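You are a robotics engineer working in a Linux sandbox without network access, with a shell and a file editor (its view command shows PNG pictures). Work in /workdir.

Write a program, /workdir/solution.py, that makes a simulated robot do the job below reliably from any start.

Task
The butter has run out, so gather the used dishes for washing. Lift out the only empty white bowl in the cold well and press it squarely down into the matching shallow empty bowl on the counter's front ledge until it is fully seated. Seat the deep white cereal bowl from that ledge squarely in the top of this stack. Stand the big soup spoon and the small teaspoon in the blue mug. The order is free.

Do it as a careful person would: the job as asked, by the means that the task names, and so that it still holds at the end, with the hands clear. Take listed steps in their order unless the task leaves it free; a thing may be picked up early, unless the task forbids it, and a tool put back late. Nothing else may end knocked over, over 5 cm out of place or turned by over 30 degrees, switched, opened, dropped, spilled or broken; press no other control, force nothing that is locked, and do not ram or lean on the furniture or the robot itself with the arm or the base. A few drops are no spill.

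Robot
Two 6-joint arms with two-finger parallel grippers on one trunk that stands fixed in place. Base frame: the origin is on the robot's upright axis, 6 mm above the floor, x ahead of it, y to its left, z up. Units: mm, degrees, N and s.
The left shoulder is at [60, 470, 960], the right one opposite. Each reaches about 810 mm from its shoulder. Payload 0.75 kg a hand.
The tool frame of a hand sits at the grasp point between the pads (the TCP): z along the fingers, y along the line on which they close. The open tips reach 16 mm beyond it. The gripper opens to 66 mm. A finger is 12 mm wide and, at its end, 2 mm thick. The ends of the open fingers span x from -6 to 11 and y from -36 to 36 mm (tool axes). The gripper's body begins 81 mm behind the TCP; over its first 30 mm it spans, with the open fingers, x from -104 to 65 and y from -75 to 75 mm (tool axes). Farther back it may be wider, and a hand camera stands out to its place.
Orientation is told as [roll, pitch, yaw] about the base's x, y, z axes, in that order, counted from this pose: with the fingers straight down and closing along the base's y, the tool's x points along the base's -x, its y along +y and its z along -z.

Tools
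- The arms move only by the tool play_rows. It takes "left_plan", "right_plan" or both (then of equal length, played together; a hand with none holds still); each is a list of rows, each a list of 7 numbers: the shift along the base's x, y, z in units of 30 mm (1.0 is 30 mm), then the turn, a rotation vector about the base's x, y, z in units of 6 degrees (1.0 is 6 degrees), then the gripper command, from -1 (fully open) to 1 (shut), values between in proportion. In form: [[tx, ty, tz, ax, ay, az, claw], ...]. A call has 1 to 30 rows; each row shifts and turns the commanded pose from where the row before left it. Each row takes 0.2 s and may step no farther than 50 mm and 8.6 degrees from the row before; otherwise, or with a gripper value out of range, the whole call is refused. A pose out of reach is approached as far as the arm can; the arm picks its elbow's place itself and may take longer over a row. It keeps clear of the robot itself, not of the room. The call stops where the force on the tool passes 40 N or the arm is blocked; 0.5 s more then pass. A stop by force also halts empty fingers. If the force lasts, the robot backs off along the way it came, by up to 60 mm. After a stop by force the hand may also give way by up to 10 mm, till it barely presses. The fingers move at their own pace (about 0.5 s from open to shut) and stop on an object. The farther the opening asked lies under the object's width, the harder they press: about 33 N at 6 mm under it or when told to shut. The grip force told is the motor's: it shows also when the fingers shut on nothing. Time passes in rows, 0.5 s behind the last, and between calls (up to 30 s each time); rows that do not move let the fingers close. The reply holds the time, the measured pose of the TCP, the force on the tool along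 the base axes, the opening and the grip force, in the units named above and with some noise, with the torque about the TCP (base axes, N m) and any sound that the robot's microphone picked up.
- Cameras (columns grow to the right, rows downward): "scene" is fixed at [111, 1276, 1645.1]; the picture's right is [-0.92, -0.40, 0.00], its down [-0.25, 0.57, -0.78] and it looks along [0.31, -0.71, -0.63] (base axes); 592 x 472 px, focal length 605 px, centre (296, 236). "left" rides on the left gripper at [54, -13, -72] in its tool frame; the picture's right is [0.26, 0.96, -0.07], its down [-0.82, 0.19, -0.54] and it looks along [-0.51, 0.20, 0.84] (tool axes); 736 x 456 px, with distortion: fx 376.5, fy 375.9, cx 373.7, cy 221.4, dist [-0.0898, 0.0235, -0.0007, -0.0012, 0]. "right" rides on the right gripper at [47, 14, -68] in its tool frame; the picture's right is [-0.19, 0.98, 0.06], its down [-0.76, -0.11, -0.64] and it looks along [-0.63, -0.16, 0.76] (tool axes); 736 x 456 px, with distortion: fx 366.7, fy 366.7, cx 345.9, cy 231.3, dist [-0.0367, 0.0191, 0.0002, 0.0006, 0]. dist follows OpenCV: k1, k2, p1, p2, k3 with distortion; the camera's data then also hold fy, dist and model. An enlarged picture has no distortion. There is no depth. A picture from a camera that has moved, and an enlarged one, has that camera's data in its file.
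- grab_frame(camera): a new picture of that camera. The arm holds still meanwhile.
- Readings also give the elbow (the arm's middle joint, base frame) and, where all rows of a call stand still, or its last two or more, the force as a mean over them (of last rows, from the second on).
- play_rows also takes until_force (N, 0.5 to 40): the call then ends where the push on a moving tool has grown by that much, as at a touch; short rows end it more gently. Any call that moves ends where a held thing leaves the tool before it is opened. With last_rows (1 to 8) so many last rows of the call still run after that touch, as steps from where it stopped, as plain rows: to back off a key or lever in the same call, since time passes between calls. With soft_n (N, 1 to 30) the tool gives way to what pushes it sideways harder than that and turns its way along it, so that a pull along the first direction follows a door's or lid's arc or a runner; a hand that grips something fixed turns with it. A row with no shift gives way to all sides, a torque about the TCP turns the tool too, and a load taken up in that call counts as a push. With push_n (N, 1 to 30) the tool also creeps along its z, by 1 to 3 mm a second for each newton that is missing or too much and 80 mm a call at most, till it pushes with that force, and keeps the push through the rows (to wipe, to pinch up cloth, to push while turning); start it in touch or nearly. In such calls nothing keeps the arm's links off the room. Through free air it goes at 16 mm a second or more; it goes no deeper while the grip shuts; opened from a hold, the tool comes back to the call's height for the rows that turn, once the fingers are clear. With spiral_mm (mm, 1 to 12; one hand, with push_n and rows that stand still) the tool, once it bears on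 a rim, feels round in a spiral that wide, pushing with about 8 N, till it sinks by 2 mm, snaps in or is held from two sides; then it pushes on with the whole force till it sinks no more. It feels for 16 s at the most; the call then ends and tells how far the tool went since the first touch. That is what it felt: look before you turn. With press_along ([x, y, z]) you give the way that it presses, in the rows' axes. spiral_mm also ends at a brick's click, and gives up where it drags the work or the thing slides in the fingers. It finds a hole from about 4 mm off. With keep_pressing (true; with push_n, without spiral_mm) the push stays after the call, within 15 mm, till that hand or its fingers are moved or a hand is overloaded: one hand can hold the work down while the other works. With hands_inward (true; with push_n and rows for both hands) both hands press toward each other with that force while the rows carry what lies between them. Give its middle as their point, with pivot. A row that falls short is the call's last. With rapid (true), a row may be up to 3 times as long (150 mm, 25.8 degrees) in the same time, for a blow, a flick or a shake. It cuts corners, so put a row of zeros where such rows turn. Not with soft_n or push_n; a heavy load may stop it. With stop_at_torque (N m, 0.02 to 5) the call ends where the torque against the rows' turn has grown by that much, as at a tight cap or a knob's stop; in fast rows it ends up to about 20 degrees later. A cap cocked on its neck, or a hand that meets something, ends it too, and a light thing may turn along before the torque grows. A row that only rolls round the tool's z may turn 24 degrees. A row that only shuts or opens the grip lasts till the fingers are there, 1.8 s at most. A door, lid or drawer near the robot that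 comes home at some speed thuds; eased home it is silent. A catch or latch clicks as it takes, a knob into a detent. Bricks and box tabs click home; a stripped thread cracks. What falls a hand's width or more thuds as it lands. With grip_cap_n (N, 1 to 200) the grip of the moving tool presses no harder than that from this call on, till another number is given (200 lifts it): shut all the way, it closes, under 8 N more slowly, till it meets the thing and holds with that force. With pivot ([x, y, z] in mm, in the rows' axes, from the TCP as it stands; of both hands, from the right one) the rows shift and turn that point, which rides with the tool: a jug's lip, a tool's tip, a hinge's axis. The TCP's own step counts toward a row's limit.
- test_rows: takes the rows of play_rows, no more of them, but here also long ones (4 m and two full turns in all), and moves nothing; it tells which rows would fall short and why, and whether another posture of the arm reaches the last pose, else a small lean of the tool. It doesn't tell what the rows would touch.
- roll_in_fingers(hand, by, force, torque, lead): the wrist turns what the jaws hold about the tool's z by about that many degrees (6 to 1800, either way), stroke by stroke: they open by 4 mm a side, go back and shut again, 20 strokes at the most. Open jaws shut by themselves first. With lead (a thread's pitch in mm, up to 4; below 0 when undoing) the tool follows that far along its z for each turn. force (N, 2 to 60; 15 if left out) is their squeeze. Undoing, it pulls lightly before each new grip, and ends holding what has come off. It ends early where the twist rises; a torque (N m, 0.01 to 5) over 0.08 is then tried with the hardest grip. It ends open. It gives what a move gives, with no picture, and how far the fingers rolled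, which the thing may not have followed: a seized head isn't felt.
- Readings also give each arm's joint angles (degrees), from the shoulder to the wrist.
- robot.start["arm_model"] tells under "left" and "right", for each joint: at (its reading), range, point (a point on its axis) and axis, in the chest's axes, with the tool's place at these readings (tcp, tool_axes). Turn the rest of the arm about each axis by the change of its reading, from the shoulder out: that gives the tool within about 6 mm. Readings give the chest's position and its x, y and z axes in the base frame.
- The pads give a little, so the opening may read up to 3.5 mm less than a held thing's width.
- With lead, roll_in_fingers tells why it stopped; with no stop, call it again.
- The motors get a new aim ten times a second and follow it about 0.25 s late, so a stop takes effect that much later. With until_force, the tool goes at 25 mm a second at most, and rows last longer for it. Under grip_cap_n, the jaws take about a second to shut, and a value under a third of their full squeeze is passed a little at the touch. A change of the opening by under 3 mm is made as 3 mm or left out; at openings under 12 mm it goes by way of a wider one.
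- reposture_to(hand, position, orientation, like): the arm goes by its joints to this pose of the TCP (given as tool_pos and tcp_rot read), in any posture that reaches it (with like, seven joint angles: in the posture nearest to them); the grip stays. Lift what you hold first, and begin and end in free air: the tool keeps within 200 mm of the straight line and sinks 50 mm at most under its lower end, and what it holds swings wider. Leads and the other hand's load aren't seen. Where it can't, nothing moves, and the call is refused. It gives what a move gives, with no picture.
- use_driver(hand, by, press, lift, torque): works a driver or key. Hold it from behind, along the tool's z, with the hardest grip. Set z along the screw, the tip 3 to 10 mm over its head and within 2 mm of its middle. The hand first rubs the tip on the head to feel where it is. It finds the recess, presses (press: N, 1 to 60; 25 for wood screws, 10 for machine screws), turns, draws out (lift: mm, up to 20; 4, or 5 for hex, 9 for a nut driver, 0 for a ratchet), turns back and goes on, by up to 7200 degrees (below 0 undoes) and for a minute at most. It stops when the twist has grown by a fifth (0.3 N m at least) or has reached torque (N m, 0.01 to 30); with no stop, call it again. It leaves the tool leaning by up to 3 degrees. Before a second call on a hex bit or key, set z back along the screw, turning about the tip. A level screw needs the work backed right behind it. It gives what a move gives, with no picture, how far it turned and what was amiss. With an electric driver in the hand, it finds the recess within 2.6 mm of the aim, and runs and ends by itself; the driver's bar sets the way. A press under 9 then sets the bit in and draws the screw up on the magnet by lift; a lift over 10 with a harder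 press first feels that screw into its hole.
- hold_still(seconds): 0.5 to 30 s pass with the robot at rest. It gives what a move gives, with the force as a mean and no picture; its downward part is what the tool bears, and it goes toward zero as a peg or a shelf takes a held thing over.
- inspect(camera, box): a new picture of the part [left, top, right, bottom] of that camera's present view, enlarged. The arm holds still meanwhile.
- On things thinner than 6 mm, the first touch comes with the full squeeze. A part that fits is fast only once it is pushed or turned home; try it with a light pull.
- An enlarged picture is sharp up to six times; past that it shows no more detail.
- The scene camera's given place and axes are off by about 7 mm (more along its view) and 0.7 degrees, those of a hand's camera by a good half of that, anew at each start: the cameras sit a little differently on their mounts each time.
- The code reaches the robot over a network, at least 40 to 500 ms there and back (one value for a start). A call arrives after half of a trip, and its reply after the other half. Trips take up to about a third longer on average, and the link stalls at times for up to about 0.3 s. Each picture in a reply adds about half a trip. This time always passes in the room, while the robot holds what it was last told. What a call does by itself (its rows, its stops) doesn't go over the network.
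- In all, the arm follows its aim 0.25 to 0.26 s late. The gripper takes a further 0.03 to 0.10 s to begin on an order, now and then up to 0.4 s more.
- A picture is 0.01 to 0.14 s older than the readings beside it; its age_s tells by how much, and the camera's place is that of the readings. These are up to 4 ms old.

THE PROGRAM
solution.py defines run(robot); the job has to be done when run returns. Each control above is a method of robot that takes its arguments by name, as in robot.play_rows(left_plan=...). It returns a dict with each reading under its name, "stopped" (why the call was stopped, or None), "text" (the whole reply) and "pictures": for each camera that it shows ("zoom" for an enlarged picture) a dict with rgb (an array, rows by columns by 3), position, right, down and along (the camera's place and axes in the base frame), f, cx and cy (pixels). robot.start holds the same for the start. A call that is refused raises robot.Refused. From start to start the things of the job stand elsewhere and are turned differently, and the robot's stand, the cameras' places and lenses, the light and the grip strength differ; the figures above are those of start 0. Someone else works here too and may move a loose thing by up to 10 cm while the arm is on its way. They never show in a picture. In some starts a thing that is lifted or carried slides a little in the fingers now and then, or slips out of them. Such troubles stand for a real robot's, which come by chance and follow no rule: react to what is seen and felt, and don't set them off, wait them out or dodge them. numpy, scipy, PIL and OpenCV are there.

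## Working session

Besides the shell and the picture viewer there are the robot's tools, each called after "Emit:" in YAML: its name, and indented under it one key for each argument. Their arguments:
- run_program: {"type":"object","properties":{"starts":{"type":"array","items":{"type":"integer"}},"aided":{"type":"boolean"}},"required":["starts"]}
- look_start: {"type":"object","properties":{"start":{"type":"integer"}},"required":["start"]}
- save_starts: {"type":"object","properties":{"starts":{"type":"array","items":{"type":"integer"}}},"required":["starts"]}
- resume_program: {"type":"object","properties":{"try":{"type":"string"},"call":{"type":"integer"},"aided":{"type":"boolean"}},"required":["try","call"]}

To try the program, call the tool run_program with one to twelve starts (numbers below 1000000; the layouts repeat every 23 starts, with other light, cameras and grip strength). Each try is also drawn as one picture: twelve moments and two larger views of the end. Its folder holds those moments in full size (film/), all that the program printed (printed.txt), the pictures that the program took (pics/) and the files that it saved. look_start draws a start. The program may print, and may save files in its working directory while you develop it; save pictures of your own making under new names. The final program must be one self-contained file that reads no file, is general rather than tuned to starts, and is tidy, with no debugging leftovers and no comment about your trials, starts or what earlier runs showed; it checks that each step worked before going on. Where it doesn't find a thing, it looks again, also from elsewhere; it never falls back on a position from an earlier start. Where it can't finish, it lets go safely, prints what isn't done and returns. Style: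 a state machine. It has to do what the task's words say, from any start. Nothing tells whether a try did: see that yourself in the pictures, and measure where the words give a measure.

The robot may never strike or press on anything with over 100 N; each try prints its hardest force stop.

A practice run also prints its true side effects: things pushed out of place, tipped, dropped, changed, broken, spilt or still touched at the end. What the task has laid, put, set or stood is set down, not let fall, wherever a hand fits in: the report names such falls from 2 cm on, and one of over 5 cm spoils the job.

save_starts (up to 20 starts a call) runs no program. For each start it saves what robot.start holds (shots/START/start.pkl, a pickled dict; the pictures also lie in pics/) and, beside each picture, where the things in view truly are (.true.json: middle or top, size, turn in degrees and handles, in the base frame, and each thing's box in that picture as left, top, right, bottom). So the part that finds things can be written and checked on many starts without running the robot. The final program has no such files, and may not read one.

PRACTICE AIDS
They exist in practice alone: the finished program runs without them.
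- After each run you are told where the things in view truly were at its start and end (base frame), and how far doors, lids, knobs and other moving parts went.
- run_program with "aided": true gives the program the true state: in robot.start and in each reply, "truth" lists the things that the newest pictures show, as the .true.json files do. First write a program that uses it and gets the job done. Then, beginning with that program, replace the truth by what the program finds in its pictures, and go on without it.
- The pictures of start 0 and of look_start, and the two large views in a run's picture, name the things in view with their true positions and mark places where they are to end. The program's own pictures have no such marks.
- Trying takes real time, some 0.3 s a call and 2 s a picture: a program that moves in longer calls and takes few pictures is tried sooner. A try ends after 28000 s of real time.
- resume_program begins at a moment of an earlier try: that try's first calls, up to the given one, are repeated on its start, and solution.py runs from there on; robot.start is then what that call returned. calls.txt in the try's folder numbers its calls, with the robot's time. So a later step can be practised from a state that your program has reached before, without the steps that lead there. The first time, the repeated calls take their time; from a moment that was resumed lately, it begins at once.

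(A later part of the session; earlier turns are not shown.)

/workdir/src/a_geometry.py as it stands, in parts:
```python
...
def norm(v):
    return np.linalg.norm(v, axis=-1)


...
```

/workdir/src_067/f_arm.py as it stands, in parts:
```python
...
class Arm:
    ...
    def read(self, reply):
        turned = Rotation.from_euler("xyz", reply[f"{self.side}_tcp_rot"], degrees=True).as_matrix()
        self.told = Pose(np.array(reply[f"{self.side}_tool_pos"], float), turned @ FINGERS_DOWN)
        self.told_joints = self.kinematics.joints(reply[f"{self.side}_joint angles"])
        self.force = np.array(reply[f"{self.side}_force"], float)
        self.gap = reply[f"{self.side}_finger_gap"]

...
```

View /workdir/view/s160.png

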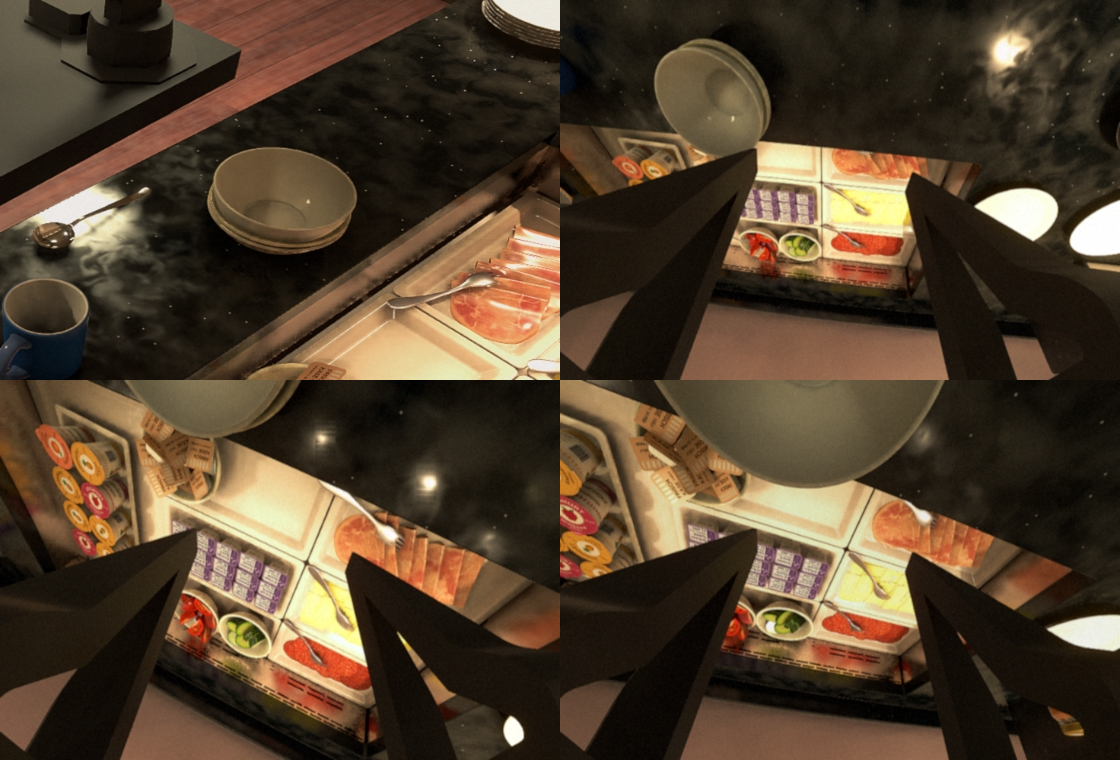

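```bash
cd /workdir && python - <<'E'
import glob,re,numpy as np
out=[]
for f in sorted(glob.glob('runs/0[3-6]*/log.txt')):
    L=open(f).read().split('\n')
    for i,l in enumerate(L):
        if l.startswith('  FALLEN True'):
            name=re.search(r"'name': '([a-z ]+)'",l).group(1); j=i-1; s=[]
            while 'play' not in L[j] and 'STATE' not in L[j]:
                m=re.match(r"\s+sight (\w+) "+name+r" ([\d.]+) ([\d.]+)",L[j])
                if m: s.append(m.group(1)[0]+m.group(2)[1:] if m.group(2)[0]=='0' else m.group(1)[0]+'1')
                j-=1
            try:
                p=np.array(re.search(r"\[([^\]]*)\]",l).group(1).split(),float); c=np.array(eval(re.search(r"'centre': (\[[^\]]*\])",l).group(1)))
                d=np.linalg.norm((p-c)[:2]) if p[2]>100 else np.linalg.norm(p)
            except Exception as e: d=-1
            out.append(f"{f[5:8]}/{f[14:-8]}{name[0]} d{d:.0f} {','.join(s) or 'NONE'}")
print('; '.join(out))
E
cat runs/067_start165/printed.txt | head -3; ls runs/067_start165/film
```

```text
032/96b d5 s.88; 034/88b d3 s.88; 035/78c d2 s.99; 035/94b d13 s.92; 035/96c d3 s.97; 035/99b d5 s.97; 038/93b d5 s.94; 038/93c d3 s.93; 038/96b d3 s.91; 038/96c d3 s.93; 038/97b d2 s1; 038/97c d1 s.90; 039/88b d3 s.88; 039/88b d2 s.92; 039/88c d1 s1; 039/88c d1 s1; 039/96b d5 s.91; 039/96b d5 s.87; 039/96c d3 s.90; 039/96c d4 s.91; 040/90c d7 s1; 040/91c d9 s.93; 040/93c d19 s.94; 040/97c d13 s.99; 040/98c d6 s.99; 040/99c d15 s.87; 041/91b d6 s.98; 041/93b d3 s.62; 041/93b d9 s.97; 041/96b d3 s.93; 041/97b d2 s.99; 041/98b d5 s.81; 041/99b d8 s.88; 044/101c d5 s1; 044/59c d78 NONE; 044/59c d14 s.82; 044/59c d14 s.72; 044/82b d12 s.70; 045/128c d9 s.98; 046/1c d110 NONE; 046/1c d106 s.63; 046/12c d12 s.90; 046/59c d242 NONE; 047/27c d21 s.97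; 047/27c d5 s.99; 047/4c d7 s.97; 047/4c d7 s1; 047/59c d6 NONE; 047/59c d3 NONE; 047/59c d3 NONE; 047/59c d3 NONE; 047/59c d4 NONE; 048/14b d6 l.64,s.97; 048/14c d5 l1,s.93; 048/59b d11 l.67,s.88; 048/59c d10 l.90,s1; 048/82b d13 l.64,s.69; 048/82c d12 l.99,l.98; 048/82c d12 l.97,s1; 048/9c d4 l.96,l.93; 048/93b d5 r.75,s.90; 048/93c d5 r.97,r.92; 048/93c d4 r1,r.93; 055/156b d5 r.63,s.82; 063/78b d2 l.68,l.66; 066/135b d11 l.75,s.96
Setback: the left hand has lost its hold
Setback: the right hand has lost its hold
Setback: the teaspoon is not where it was
00_0s.png
01_45s.png
02_80s.png
03_131s.png
04_212s.png
05_342s.png
06_488s.png
07_688s.png
08_863s.png
09_1079s.png
10_1266s.png
11_1520s.png
```

View /workdir/runs/067_start165/film.png

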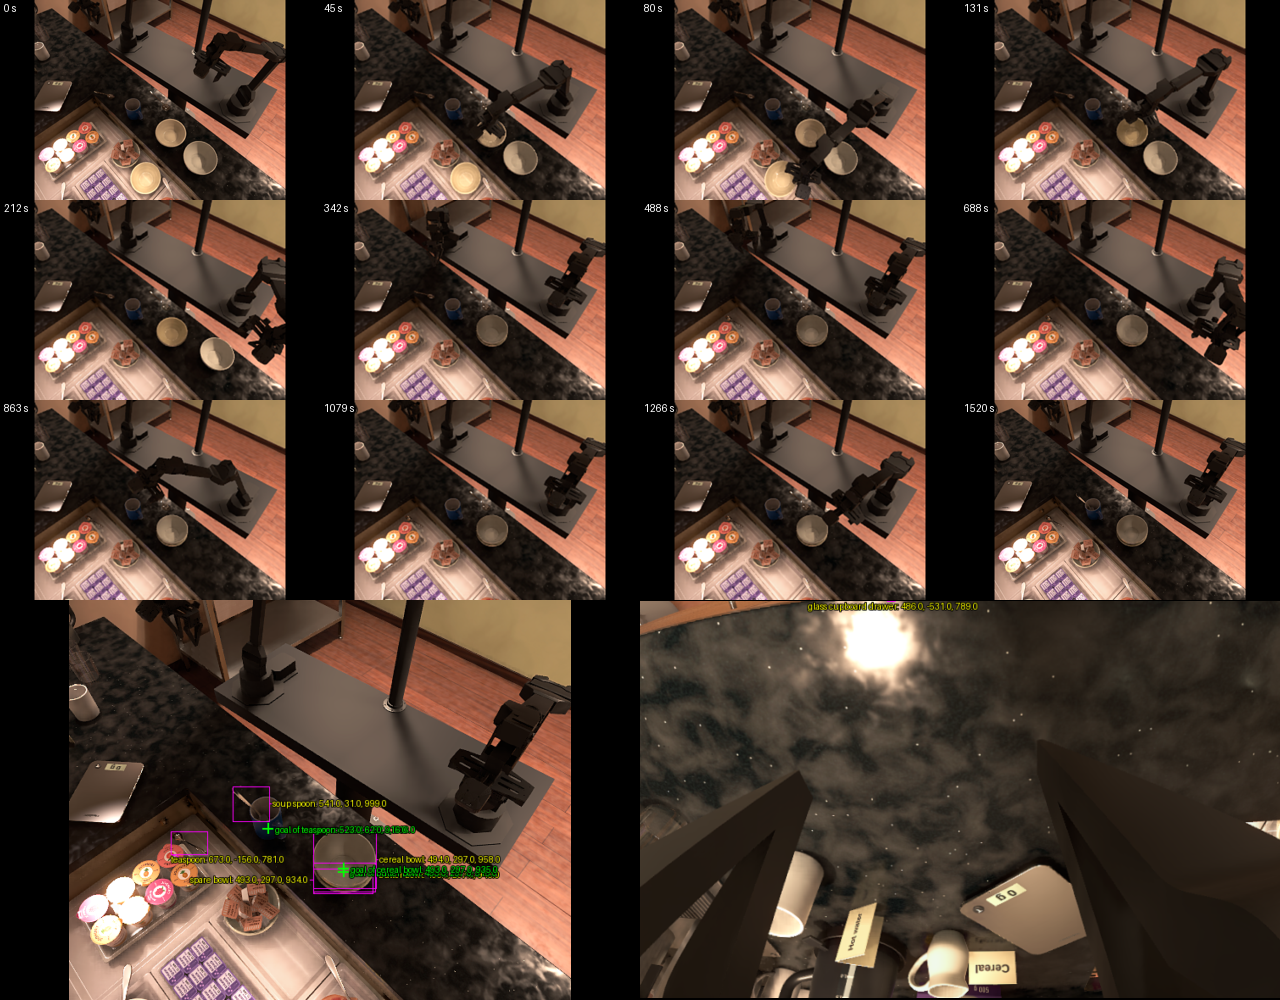

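```bash
cd /workdir && md5sum solution.py solution_067.py && wc -l src/*.py && ls runs | tail -15
```

```text
02c7435590bb0353a821583927682043  solution.py
02c7435590bb0353a821583927682043  solution_067.py
   172 src/a_geometry.py
   145 src/b_pictures.py
   184 src/c_vessels.py
   147 src/d_spoons.py
   198 src/e_world.py
   284 src/f_arm.py
   478 src/g_room.py
   202 src/h_plans.py
   407 src/i_job.py
   152 src/z_dev.py
  2369 total
066_start151
066_start156
066_start79
067_start158
067_start159
067_start160
067_start161
067_start162
067_start163
067_start164
067_start165
067_start166
067_start167
067_start168
067_start169
```

```bash
cd /workdir && cat src/g_room.py
```

```text
# ------------------------------------------------------------------ looking round

def well_edge(pictures, middle, inward):
    """The well's near edge, where the dark ledge ends: a point on it and the way across."""
    angle, distance = bearing(inward), 130.0
    shades = [np.log(blur(picture.rgb.mean(2), 1.0) + 10) for picture in pictures]
    for angles, distances, step in ((np.arange(-45, 46, 1.5), np.arange(-70, 100, 3.0), 5.0),
                                    (np.arange(-2, 2.1, 0.25), np.arange(-6, 6.1, 0.5), 1.2)):
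        ways = heading(angle + angles)[:, None, None]
        feet = middle - ways * (distance + distances)[:, None, None]
        lines = feet + np.cross(UP, ways) * np.arange(-250, 251, 10.0)[:, None]
        score, count = 0, 1
        for picture, shade in zip(pictures, shades):
            before, beyond = lines - ways * step, lines + ways * step
            seen = picture.sees(before) & picture.sees(beyond) & (((feet - picture.pose.p) * ways).sum(-1) > 0)
            rise = np.clip(picture.sample(shade, beyond) - picture.sample(shade, before), -1.5, 1.5)
            score, count = score + (rise * seen).sum(2), count + seen.sum(2)
        best = np.unravel_index(score.argmax(), score.shape)
        if score[best] < 0.3 * count[best] + 5:
            raise Setback("the well's edge is not seen")
        angle, distance = angle + angles[best[0]], distance + distances[best[1]]
    return middle - heading(angle) * distance, heading(angle)


def mug_handle(pictures, mug):
    """The way the mug's handle points: where it is blue beside the mug in all pictures."""
    bend = np.radians(np.arange(-60, 61, 20))[:, None, None]
    points = mug.rim + AROUND * (MUG.radius + 4 + 27 * np.cos(bend)) + UP * (29 * np.sin(bend) - 42)
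    blue, count = 0, 3
    for picture in pictures:
        seen = picture.without([mug.hull]).sees(points)
        blue += (np.clip(blueness(picture.sample(blur(picture.rgb, 1.0), points)), -0.05, 0.15) * seen).sum(0)
        count += seen.sum(0)
    return AROUND[gaussian_filter1d(blue / count, 2, mode="wrap").argmax()]


class Room:
    """Takes the pictures and keeps track of where things are."""

    def __init__(self, robot):
        self.robot = robot
        self.survey = Survey({side: Kinematics(robot.start, side) for side in SIDES})
        self.arms = {side: Arm(robot, side, self.survey, self.obstacles) for side in SIDES}
        self.scene = Picture(robot.start["pictures"]["scene"], "scene")
        self.base = Dish(self.survey, "shallow bowl", SHALLOW)
        self.cereal = Dish(self.survey, "cereal bowl", DEEP)
        self.butter = Dish(self.survey, "butter bowl", SHALLOW, WELL_GUESS)
        self.mug = Dish(self.survey, "blue mug", MUG)
        self.dishes = [self.base, self.cereal, self.butter, self.mug]
        self.spoons = [Spoon("teaspoon", TEASPOON), Spoon("soup spoon", SOUP_SPOON)]
        self.stack = self.base
        self.counter, self.handle, self.others, self.calibrated = None, None, {}, []

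    @property
    def known(self):
        return [dish for dish in self.dishes if dish.known]

    @property
    def on_ledge(self):
        return [dish for dish in self.known if dish.height > 0]

    def on_counter(self, point):
        return level(point) + UP * self.survey.counter

    def things(self):
        """The shapes of the loose things, by name."""
        things = {dish.name: Drum(dish.rim, dish.shape.radius) for dish in self.known}
        things.update({spoon.name: spoon.rod for spoon in self.spoons if spoon.pose})
        if self.mug.known and self.handle is not None:
            for down in (22, 45, 66):
                root = self.mug.rim - UP * down + self.handle * (MUG.radius + 12)
                things["handle", down] = Rod(root, root + self.handle * 13, 15)
        return {**things, **self.others}

    def obstacles(self, side=None):
        """The things and the counter and, for the arm on one side, the other arm."""
        obstacles = {**self.things(), "counter": self.counter or Drum(self.on_counter(UP), 5000)}
        for other in self.arms.values():
            if side and other.side != side:
                _, elbow, wrist = other.kinematics.chain(other.told_joints)
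                obstacles.update(arm=Rod(elbow, wrist, 50), hand=Rod(wrist, other.told.apply([0, 0, -80]), 120))
        return obstacles

    def shoot(self, camera, box=None):
        """A new picture, in which what the robot itself hides counts as not seen."""
        if box:
            data = self.robot.inspect(camera=camera, box=box)["pictures"]["zoom"]
        else:
            data = self.robot.grab_frame(camera=camera)["pictures"][camera]
        arm = self.arms.get(camera)
        picture = Picture(data, camera, arm.told, arm.told_joints, arm.gap) if arm else Picture(data, camera)
        picture.pose = self.survey.camera_pose(picture)
        if camera == "scene":
            for arm in self.arms.values():
                picture.hide_balls(arm.body(arm.pose) + [0, 0, 0, 5])
                for finger in arm.pose.apply(finger_sections(arm.gap, 4)):
                    picture.hide(np.vstack(finger))
        return picture

    def zoom(self, point, half):
        """An enlarged picture of the scene camera's, `half` to each side of a point."""
        self.scene.pose = self.survey.camera_pose(self.scene)
        reach = np.minimum(half / self.scene.pixel_size(point) / self.scene.size[1], 0.49) * self.scene.size
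        middle = np.clip(self.scene.project(point), reach, self.scene.size - reach)
        return self.shoot("scene", [int(v) for v in (*(middle - reach), *(middle + reach))])

    def look(self, arm, target, distance, *angles):
        if not len(arm.load):
            arm.opening = FULL_GAP
        arm.travel(arm.view_of(target, distance, *angles))
        return self.shoot(arm.side)

    def park(self, *arms):
        for arm in arms:
            rest = Pose(arm.kinematics.shoulder + [240, 0, 200], FINGERS_DOWN)
            if norm(arm.pose.p - rest.p) > 25:
                arm.travel(rest, 50)

    def use(self, arm):
        """Makes an arm ready for work, with the other one out of its way."""
        self.park(*(other for other in self.arms.values() if other is not arm))
        if self.calibrated and arm not in self.calibrated:
            self.calibrate(arm)
        return arm

    def nearest_arm(self, *points):
        return min(self.arms.values(),
                   key=lambda arm: max(map(arm.distance_to, points)) - 150 * (arm in self.calibrated))

    def sweep(self, targets):
        """Yields a hand's picture of each of these places that can be viewed, and the place."""
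        for target in targets:
            arm = self.nearest_arm(target)
            if arm.distance_to(target) < 850:
                yield self.look(self.use(arm), target, 330), target

    def is_free(self, rim, dish):
        """Whether no other dish is known to be where this one would have its rim."""
        share = 0.25 if dish.fallen else 0.8
        return all(norm(level(rim - other.rim)) > share * (dish.shape.radius + other.shape.radius)
                   or abs(rim[2] - other.rim[2]) > 90 for other in self.known if other is not dish)

    def spot_dishes(self, picture, centre, half, dishes):
        """Searches a picture for those of the dishes whose places aren't known."""
        for dish in dishes:
            if dish.known:
                continue
            if self.stack.known and picture.camera == "scene":
                centre, half = self.stack.rim, 520
            at = self.on_counter(centre) + UP * dish.height
            if dish is self.mug:
                fits = filter(None, [mug_in(picture, at, half)])
            elif dish.height < 0:
                fits = [fit for score, fit in bowls_in(picture, [SHALLOW], at, half)
                        if score > 0.25 and is_empty(picture, SHALLOW, fit.pose)
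                        and self.is_free(picture.onto(fit.pose.p, at[2] + 145), dish)]
            else:
                fits = [fit for score, fit in bowls_in(picture, [SHALLOW, DEEP], at, half) if score > 0.42]
            for fit in fits:
                strayed = self.counter and norm(fit.pose.p - dish.rim) > 300
                if not dish.known and not strayed and self.is_free(fit.pose.p, dish):
                    dish.put(fit.pose, dish.height, 2 if dish is self.mug else 15)
                    dish.note(picture, fit)
        self.survey.solve()
        return all(dish.known for dish in dishes)

    def seek_dishes(self, dishes):
        """Searches for dishes with the scene camera, and then with the hands' from place to place."""
        ahead = np.array([500.0, 0, 0])
        if self.spot_dishes(self.shoot("scene"), ahead, 1000, dishes):
            return
        places = [self.on_counter(arm.kinematics.shoulder + heading(way) * far)
                  for arm in self.arms.values() for way in (-40, 0, 40) for far in (400, 600)]
        near = self.known[0].rim if self.known else ahead
        for picture, place in self.sweep(sorted(places, key=lambda place: norm(place - near))):
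            if self.spot_dishes(picture, place, 350, dishes):
                return
        raise Setback("not found: " + ", ".join(dish.name for dish in dishes if not dish.known))

    def unhidden(self, dish, picture):
        """The picture without the parts in which the ledge or a nearer dish hides this one."""
        eye = picture.pose.p
        hulls = [other.hull for other in self.on_ledge if norm(other.rim - eye) < norm(dish.rim - eye)]
        return picture.without(hulls + (self.counter.tiles if self.counter and dish.height < 0 else []))

    def sight(self, dish, picture, reach, rise, least):
        """How a picture shows a dish that is within `reach` of its known place, or None."""
        picture, swing = self.unhidden(dish, picture), turn_vector(dish.pose.R)
        if picture.sees(dish.pose.apply(AROUND * dish.shape.radius)).mean() < least - reach / 300:
            return None
        rise, tilt = (30, 5) if dish.fallen else (rise, 2)
        for score, pose in ring_candidates(picture, dish.shape, dish.rim, reach, rise, 3, swing):
            fit = fit_vessel(picture, dish.shape, pose, shift=(60, 60, rise), tilt=tilt)
            if not (fit and fit.seen > least and self.is_free(fit.pose.p, dish)
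                    and abs(fit.pose.p[2] - dish.rim[2]) < 2 * rise + 10):
                continue
            if dish is self.mug and norm(pose.p - dish.rim) > 45 and wall_blueness(picture, pose.p) < 0.03:
                continue
            clarity = fit.support + score / fit.seen
            if dish.height > 0 and clarity > (0.95 if picture.apart(fit.pose.p, dish.rim) < 6 else 1.12):
                return fit
            if dish.height < 0 and clarity > 0.85 and is_empty(picture, dish.shape, fit.pose):
                return fit
        return None

    def observe(self, picture, dishes, reach=115.0, rise=10.0, least=0.4):
        """Learns from a picture where these dishes stand. Returns those that it shows."""
        fits = {dish: self.sight(dish, picture, reach, rise, least) for dish in dishes}
        notes = {dish: dish.note(picture, fit) for dish, fit in fits.items() if fit}
        self.survey.solve()
        for dish, sighting in notes.items():
            dish.known = True
            if picture.apart(dish.rim, dish.rim - self.survey.difference(sighting)[:3]) > 5:
                self.survey.sightings = [s for s in self.survey.sightings if s is not sighting]
                dish.put(sighting.fit.pose, dish.height, 2)
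                dish.note(picture, sighting.fit)
                self.survey.solve()
                if dish is self.mug and self.handle is not None:
                    self.handle = mug_handle([picture], dish)
        picture.pose = self.survey.camera_pose(picture)
        return list(notes)

    def locate(self, dish, arm):
        """Finds a dish afresh: about where it was, else wherever it is."""
        for view in ((300, 0, 10, 0), (330, 60, 10, 15), (300, -60, 20, -10)):
            if dish in self.observe(self.look(arm, dish.rim, *view), self.known):
                return
            if not self.observe(self.zoom(dish.rim, 220), [dish], 160):
                break
        self.park(arm)
        if not self.observe(self.zoom(dish.rim, 220), [dish], 160):
            dish.known = False
            self.seek_dishes([dish])
            self.observe(self.look(arm, dish.rim, 300), self.known)

    def find_again(self, dish, arm):
        """Finds a dish that a laden arm hides, and brings the arm back if the dish is where it was."""
        pose, rim = arm.pose, dish.rim
        arm.travel(arm.aside(self.sight_line(rim)), 20)
        if not self.observe(self.zoom(rim, 220), [dish], 160):
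            raise Setback(f"the {dish.name} is not seen")
        if norm(dish.rim - rim) < 15:
            arm.travel(pose, 20)

    def can_lie(self, points):
        """Whether a thing with these points neither floats nor is sunk in the counter."""
        lowest = points[:, 2].min() - self.survey.counter
        return WELL_GUESS - 25 < lowest < 50 and self.counter.distance(points).min() > -20

    def seek_fallen(self, bowl, lost):
        """Searches between a bowl's old place and where it was lost. Returns whether it lies to be picked up.

        That is so if it is outside the stack, or jammed aslant on top of two bowls.
        """
        lost = self.on_counter(lost)
        self.park(*self.arms.values())
        middle = (lost + self.on_counter(bowl.rim)) / 2
        places = [bowl.rim + UP * 15, lost + UP * 75, middle - UP * 70, self.stack.rim + UP * 15]
        views = itertools.chain(((self.zoom(place, 240), place) for place in places), self.sweep(places))
        outside, on_top = [], []
        for picture, place in views:
            self.observe(picture, self.on_ledge, 45)
            for fit in fallen_bowls_in(picture, bowl.shape, place, 160):
                if not self.can_lie(fit.pose.apply(bowl.shape.skin)):
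                    continue
                if picture.apart(fit.pose.p, self.stack.rim + UP * bowl.shape.nesting) < 35:
                    on_top.append((fit.support, (picture, fit)))
                elif all(picture.apart(fit.pose.p, dish.rim) > 35 for dish in self.known):
                    outside.append((fit.support, (picture, fit)))
            if outside:
                break
        picture, fit = top_rated(outside or on_top) or (None, None)
        if not (outside or (fit and fit.pose.tilt > 13 and self.stack is not self.base)):
            return False
        self.pin_down(bowl, picture, fit)
        return True

    def pin_down(self, bowl, first, fit):
        """Looks at a fallen bowl from two more sides, since one picture may leave open which way it leans."""
        bowl.fallen, rim = True, fit.pose.p
        bowl.put(fit.pose, rim[2] - self.survey.counter, 20)
        arm = self.use(self.nearest_arm(rim))
        more = [self.look(arm, rim, 300, 0, 10, leftward) for leftward in (-18, 18)]
        pictures, rated = [first, *more], []
        for picture, fit in [(first, fit), *((p, f) for p in more for f in fallen_bowls_in(p, bowl.shape, rim, 50))]:
            refits = [fit_vessel(other, bowl.shape, fit.pose, 9, (8, 8, 8), 1) for other in pictures]
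            rated.append((sum(refit.support for refit in refits if refit), (picture, fit)))
        picture, fit = top_rated(rated)
        bowl.put(fit.pose, fit.pose.p[2] - self.survey.counter, 20)
        bowl.note(picture, fit)
        for other in pictures:
            if other is not picture:
                self.observe(other, [bowl], 30)

    def covers_stack(self, bowl):
        return self.stack is not self.base and norm(level(bowl.rim - self.stack.rim)) < 1.4 * bowl.shape.radius

    def sight_line(self, point):
        return Rod(point, self.scene.pose.p, 0)

    def stands_still(self, dish, picture):
        """Whether a picture shows enough of a dish's outline just where it is known to be."""
        fit = fit_vessel(self.unhidden(dish, picture), dish.shape, dish.pose, 7, (3, 3, 2), 0.5)
        return bool(fit) and fit.support > 0.6 and norm(fit.pose.p - dish.rim) < 8

    def calibrate(self, arm):
        """Looks at the ledge from several sides, which shows the errors of the arm's readings."""
        dishes = sorted(self.on_ledge, key=lambda dish: abs(arm.distance_to(dish.rim) - 450))
        dishes = dishes[:1] + [dish for dish in dishes[1:] if arm.distance_to(dish.rim) < 750]
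        pictures, sightings = [], 0
        for k, view in enumerate(((330, 0, 15, 0), (300, 65, 0, 20), (270, 110, 30, 0),
                                  (280, -10, -5, -22), (270, -75, 25, -10), (250, 0, 35, 15))):
            with contextlib.suppress(Setback):
                pictures.append(self.look(arm, dishes[k % len(dishes)].rim, *view))
                sightings += len(self.observe(pictures[-1], self.on_ledge, 115, 30 if sightings < 4 else 10))
        if sightings < 3:
            raise Setback(f"the {arm.side} camera doesn't see the dishes")
        for picture in pictures:
            picture.pose = self.survey.camera_pose(picture)
        self.calibrated.append(arm)
        return pictures

    def tell_bowls_apart(self):
        """Of the two bowls on the ledge, the one with the higher rim is the cereal bowl."""
        if self.base.height > self.cereal.height:
            bowls, poses = (self.base, self.cereal), (self.cereal.pose, self.base.pose)
            self.survey.sightings = [s for s in self.survey.sightings if s.size not in [b.name for b in bowls]]
            for bowl, pose in zip(bowls, poses):
                bowl.put(pose, bowl.shape.height, 15)
            for bowl in bowls:
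                self.observe(self.zoom(bowl.rim, 120), [bowl], 40, 25)
            return True
        return False

    def map_out(self):
        """Finds the dishes, the well's edge and the mug's handle."""
        self.seek_dishes(self.dishes)
        for dish in self.dishes:
            self.observe(self.zoom(dish.rim, dish.shape.radius + 45), [dish], 60, 25)
        self.tell_bowls_apart()
        well = self.zoom(self.butter.rim, 240)
        pictures = self.calibrate(self.use(self.nearest_arm(self.butter.rim)))
        if self.tell_bowls_apart():
            for picture in pictures:
                self.observe(picture, [self.base, self.cereal])
        for dish in self.on_ledge:
            dish.expect(dish.pose, dish.shape.height, 0.7)
        self.butter.expect(self.butter.pose, WELL_GUESS + SHALLOW.height, 2.5)
        self.survey.solve()
        for picture in (well, *pictures):
            picture.pose = self.survey.camera_pose(picture)
        self.counter = Counter(*well_edge([p.without([dish.hull for dish in self.on_ledge]) for p in pictures],
                                          self.on_counter(self.butter.rim),
                                          self.butter.rim - (self.base.rim + self.cereal.rim) / 2))
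        self.handle = mug_handle(pictures, self.mug)
        self.spot_food(well)

    def spot_food(self, picture):
        """Notes the heaped bowls round the butter bowl, and the trays at its foot."""
        rim = self.butter.rim
        self.others["food"] = Drum(rim - UP * 10, 1000)
        picture = self.unhidden(self.butter, picture).without([self.butter.hull])
        heaps = [(score, other.p) for score, other in ring_candidates(picture, SHALLOW, rim, 230, 2, 4)
                 if 1.9 < norm(other.p - rim) / SHALLOW.radius < 3.2 and self.counter.beyond_edge(other.p) > 50
                 and not is_empty(picture, SHALLOW, other)]
        for k, (score, other) in enumerate(heaps):
            if score > max(0.2, 0.8 * heaps[0][0]):
                self.others["heaped bowl", k] = Drum(other + UP * 35, SHALLOW.radius)

    def held_bowl(self, arm, shape, held):
        """How the scene camera shows a bowl to sit in a hand, or None; it also finds the stack again."""
        guess = arm.pose.times(held)
        picture = self.zoom((guess.p + self.stack.rim) / 2, 170)
        slides = np.outer([0, 10, 20], arm.pose.R[:, 2])
        fit = fit_tilted(picture, shape, guess, arm.pose.p, (4, 4, 3), 0.7, slides)
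        hull = (fit.pose if fit else guess).apply(shape.skin * 1.05)
        seen = self.observe(picture.without([hull]), [self.stack], least=0.25)
        return (arm.pose.inverse().times(fit.pose) if fit else None), bool(seen)

    def add_to_stack(self, bowl):
        bowl.shape, bowl.fallen = bowl.shape.nested_in(self.stack.shape), False
        bowl.put(self.stack.pose, bowl.shape.height, 2)
        self.stack.known, self.stack = False, bowl

    def top_of_stack(self, arm):
        """The pose of the stack's top bowl, from the far half of its rim, where no other rim is beside it."""
        bowl = self.stack
        self.park(arm)
        for view in (None, (300, 0, 40, 0), (300, 40, 25, 25)):
            picture = self.look(arm, bowl.rim, *view) if view else self.zoom(bowl.rim, 130)
            self.observe(picture, [bowl])
            near = bowl.shape.skin[bowl.shape.skin @ unit(level(picture.pose.p - bowl.rim)) > 10]
            fit = fit_tilted(picture.without([bowl.rim + 1.15 * near]), bowl.shape, bowl.pose, bowl.rim + UP * 25,
                             (10, 10, 3), 0.78)
            if fit and fit.seen > 0.4:
                return fit.pose
        self.locate(bowl, arm)
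        raise Setback(f"it can't be seen how the {bowl.name} sits")

    def spot_spoons(self, picture, centre, half, spoons, least=0.42):
        """Searches a picture for these spoons lying on the counter. Returns those that it shows."""
        others = [spoon for spoon in self.spoons if spoon.pose and spoon not in spoons]
        picture = picture.without([thing.hull for thing in self.on_ledge + others])
        rated = [(fit.quality - 0.05 * sum(norm(fit.pose.p - place) < 15 for place in spoon.missed_at), fit.pose, spoon)
                 for spoon in spoons
                 for fit in spoons_in(picture, spoon.shape, self.on_counter(centre), half, self.counter.bears)]
        found = []
        for quality, pose, spoon in sorted(rated, key=lambda entry: -entry[0]):
            if quality > 0.24 and spoon not in found and all(other.rod.distance(pose.p) > 5 for other in found):
                spoon.hunches.append((quality, pose))
                if quality > least:
                    spoon.pose, spoon.in_mug = pose, False
                    found.append(spoon)
        return found

    def seek_spoons(self, wanted, near=None):
        """Searches for a spoon round a place and then all along the ledge; notes the other one on the way."""
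        counter = self.counter
        middle = self.on_counter(self.mug.rim - counter.inward * counter.beyond_edge(self.mug.rim))
        away = counter.along * np.sign((self.mug.rim - self.stack.rim) @ counter.along)
        axes = np.array([away, -counter.inward * counter.LEDGE_DEPTH])
        first = [] if near is None else self.on_counter(near) + [(0, 0), (-90, 0.15), (90, -0.15)] @ axes
        zooms = ((self.zoom(place, 190), place) for place in middle + [(-20, 0.6), (220, 0.5)] @ axes)
        places = middle + [(280, 0.7), (60, 0.75), (-150, 0.75), (190, 0.3), (0, 0.2), (420, 0.4), (200, -0.2),
                           (-320, 0.7), (-250, 0.2), (-520, 0.5)] @ axes
        wanted.hunches = []
        for picture, place in itertools.chain(self.sweep(first), zooms, self.sweep(places)):
            self.observe(picture, self.on_ledge)
            missing = [spoon for spoon in self.spoons if not spoon.pose and spoon is not wanted]
            if wanted in self.spot_spoons(picture, place, 180, [wanted, *missing]):
                return True
        return False

    def locate_spoon(self, spoon, arm):
        """Finds a spoon afresh from close by, first with its length across the picture."""
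        place = spoon.pose.p
        across = (bearing(spoon.pose.R[:, 0]) - arm.bearing_to(place)) % 180 - 90
        for view in ((280, 0.7 * across), (310, 0, 25)):
            picture = self.look(arm, place, *view)
            self.observe(picture, self.on_ledge)
            if self.spot_spoons(picture, place, 25, [spoon], 0.35) or self.spot_spoons(picture, place, 130, [spoon]):
                return
        spoon.missed_at.append(place)
        spoon.pose = None
        raise Setback(f"the {spoon.name} is not where it was", place)

    def free_side_of_mug(self):
        """The way from the mug's middle that leads away from a spoon standing in it."""
        return sum((unit(level(spoon.pose.R[:, 2])) for spoon in self.spoons if spoon.in_mug), ZERO)

    def mug_picture(self):
        """The mug and what stands in it, with no arm and no arm's shadow near."""
        self.park(*self.arms.values())
        return self.zoom(self.mug.rim + UP * 10, 140)

    def sight_in_mug(self, spoon):
        """Whether a spoon's handle is seen to stick out of the mug; notes which way it leans."""
        picture = self.mug_picture()
        if not self.observe(picture, [self.mug]):
            return False
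        poses = [standing_poses(spoon.shape, self.mug, -slid * way, gap, [way])[0]
                 for way in heading(bearing(-spoon.pose.R[:, 2]) + np.arange(-120, 121, 3.0))
                 for slid in range(-10, 31, 5) for gap in (-8, -2)]
        pose = risen_handle(picture, spoon.backdrop, spoon.shape, poses)
        spoon.pose = pose or spoon.pose
        return bool(pose)

    def sight_handle(self, spoon, picture):
        """Corrects a spoon's place sideways from a close picture. Returns whether its handle is there."""
        fit = max((fit_spoon(picture, spoon.shape, spoon.pose.shifted(spoon.pose.R[:, 1] * aside))
                   for aside in (-10, -5, 0, 5, 10)), key=lambda fit: fit.handle)
        if fit.handle < 0.3:
            return False
        point = spoon.shape.handle_point(HANDLE_SHARE * spoon.shape.length)
        spoon.pose = spoon.pose.shifted(spoon.pose.R[:, 1] * spoon.pose.local(fit.pose.apply(point))[1])
        return True
```

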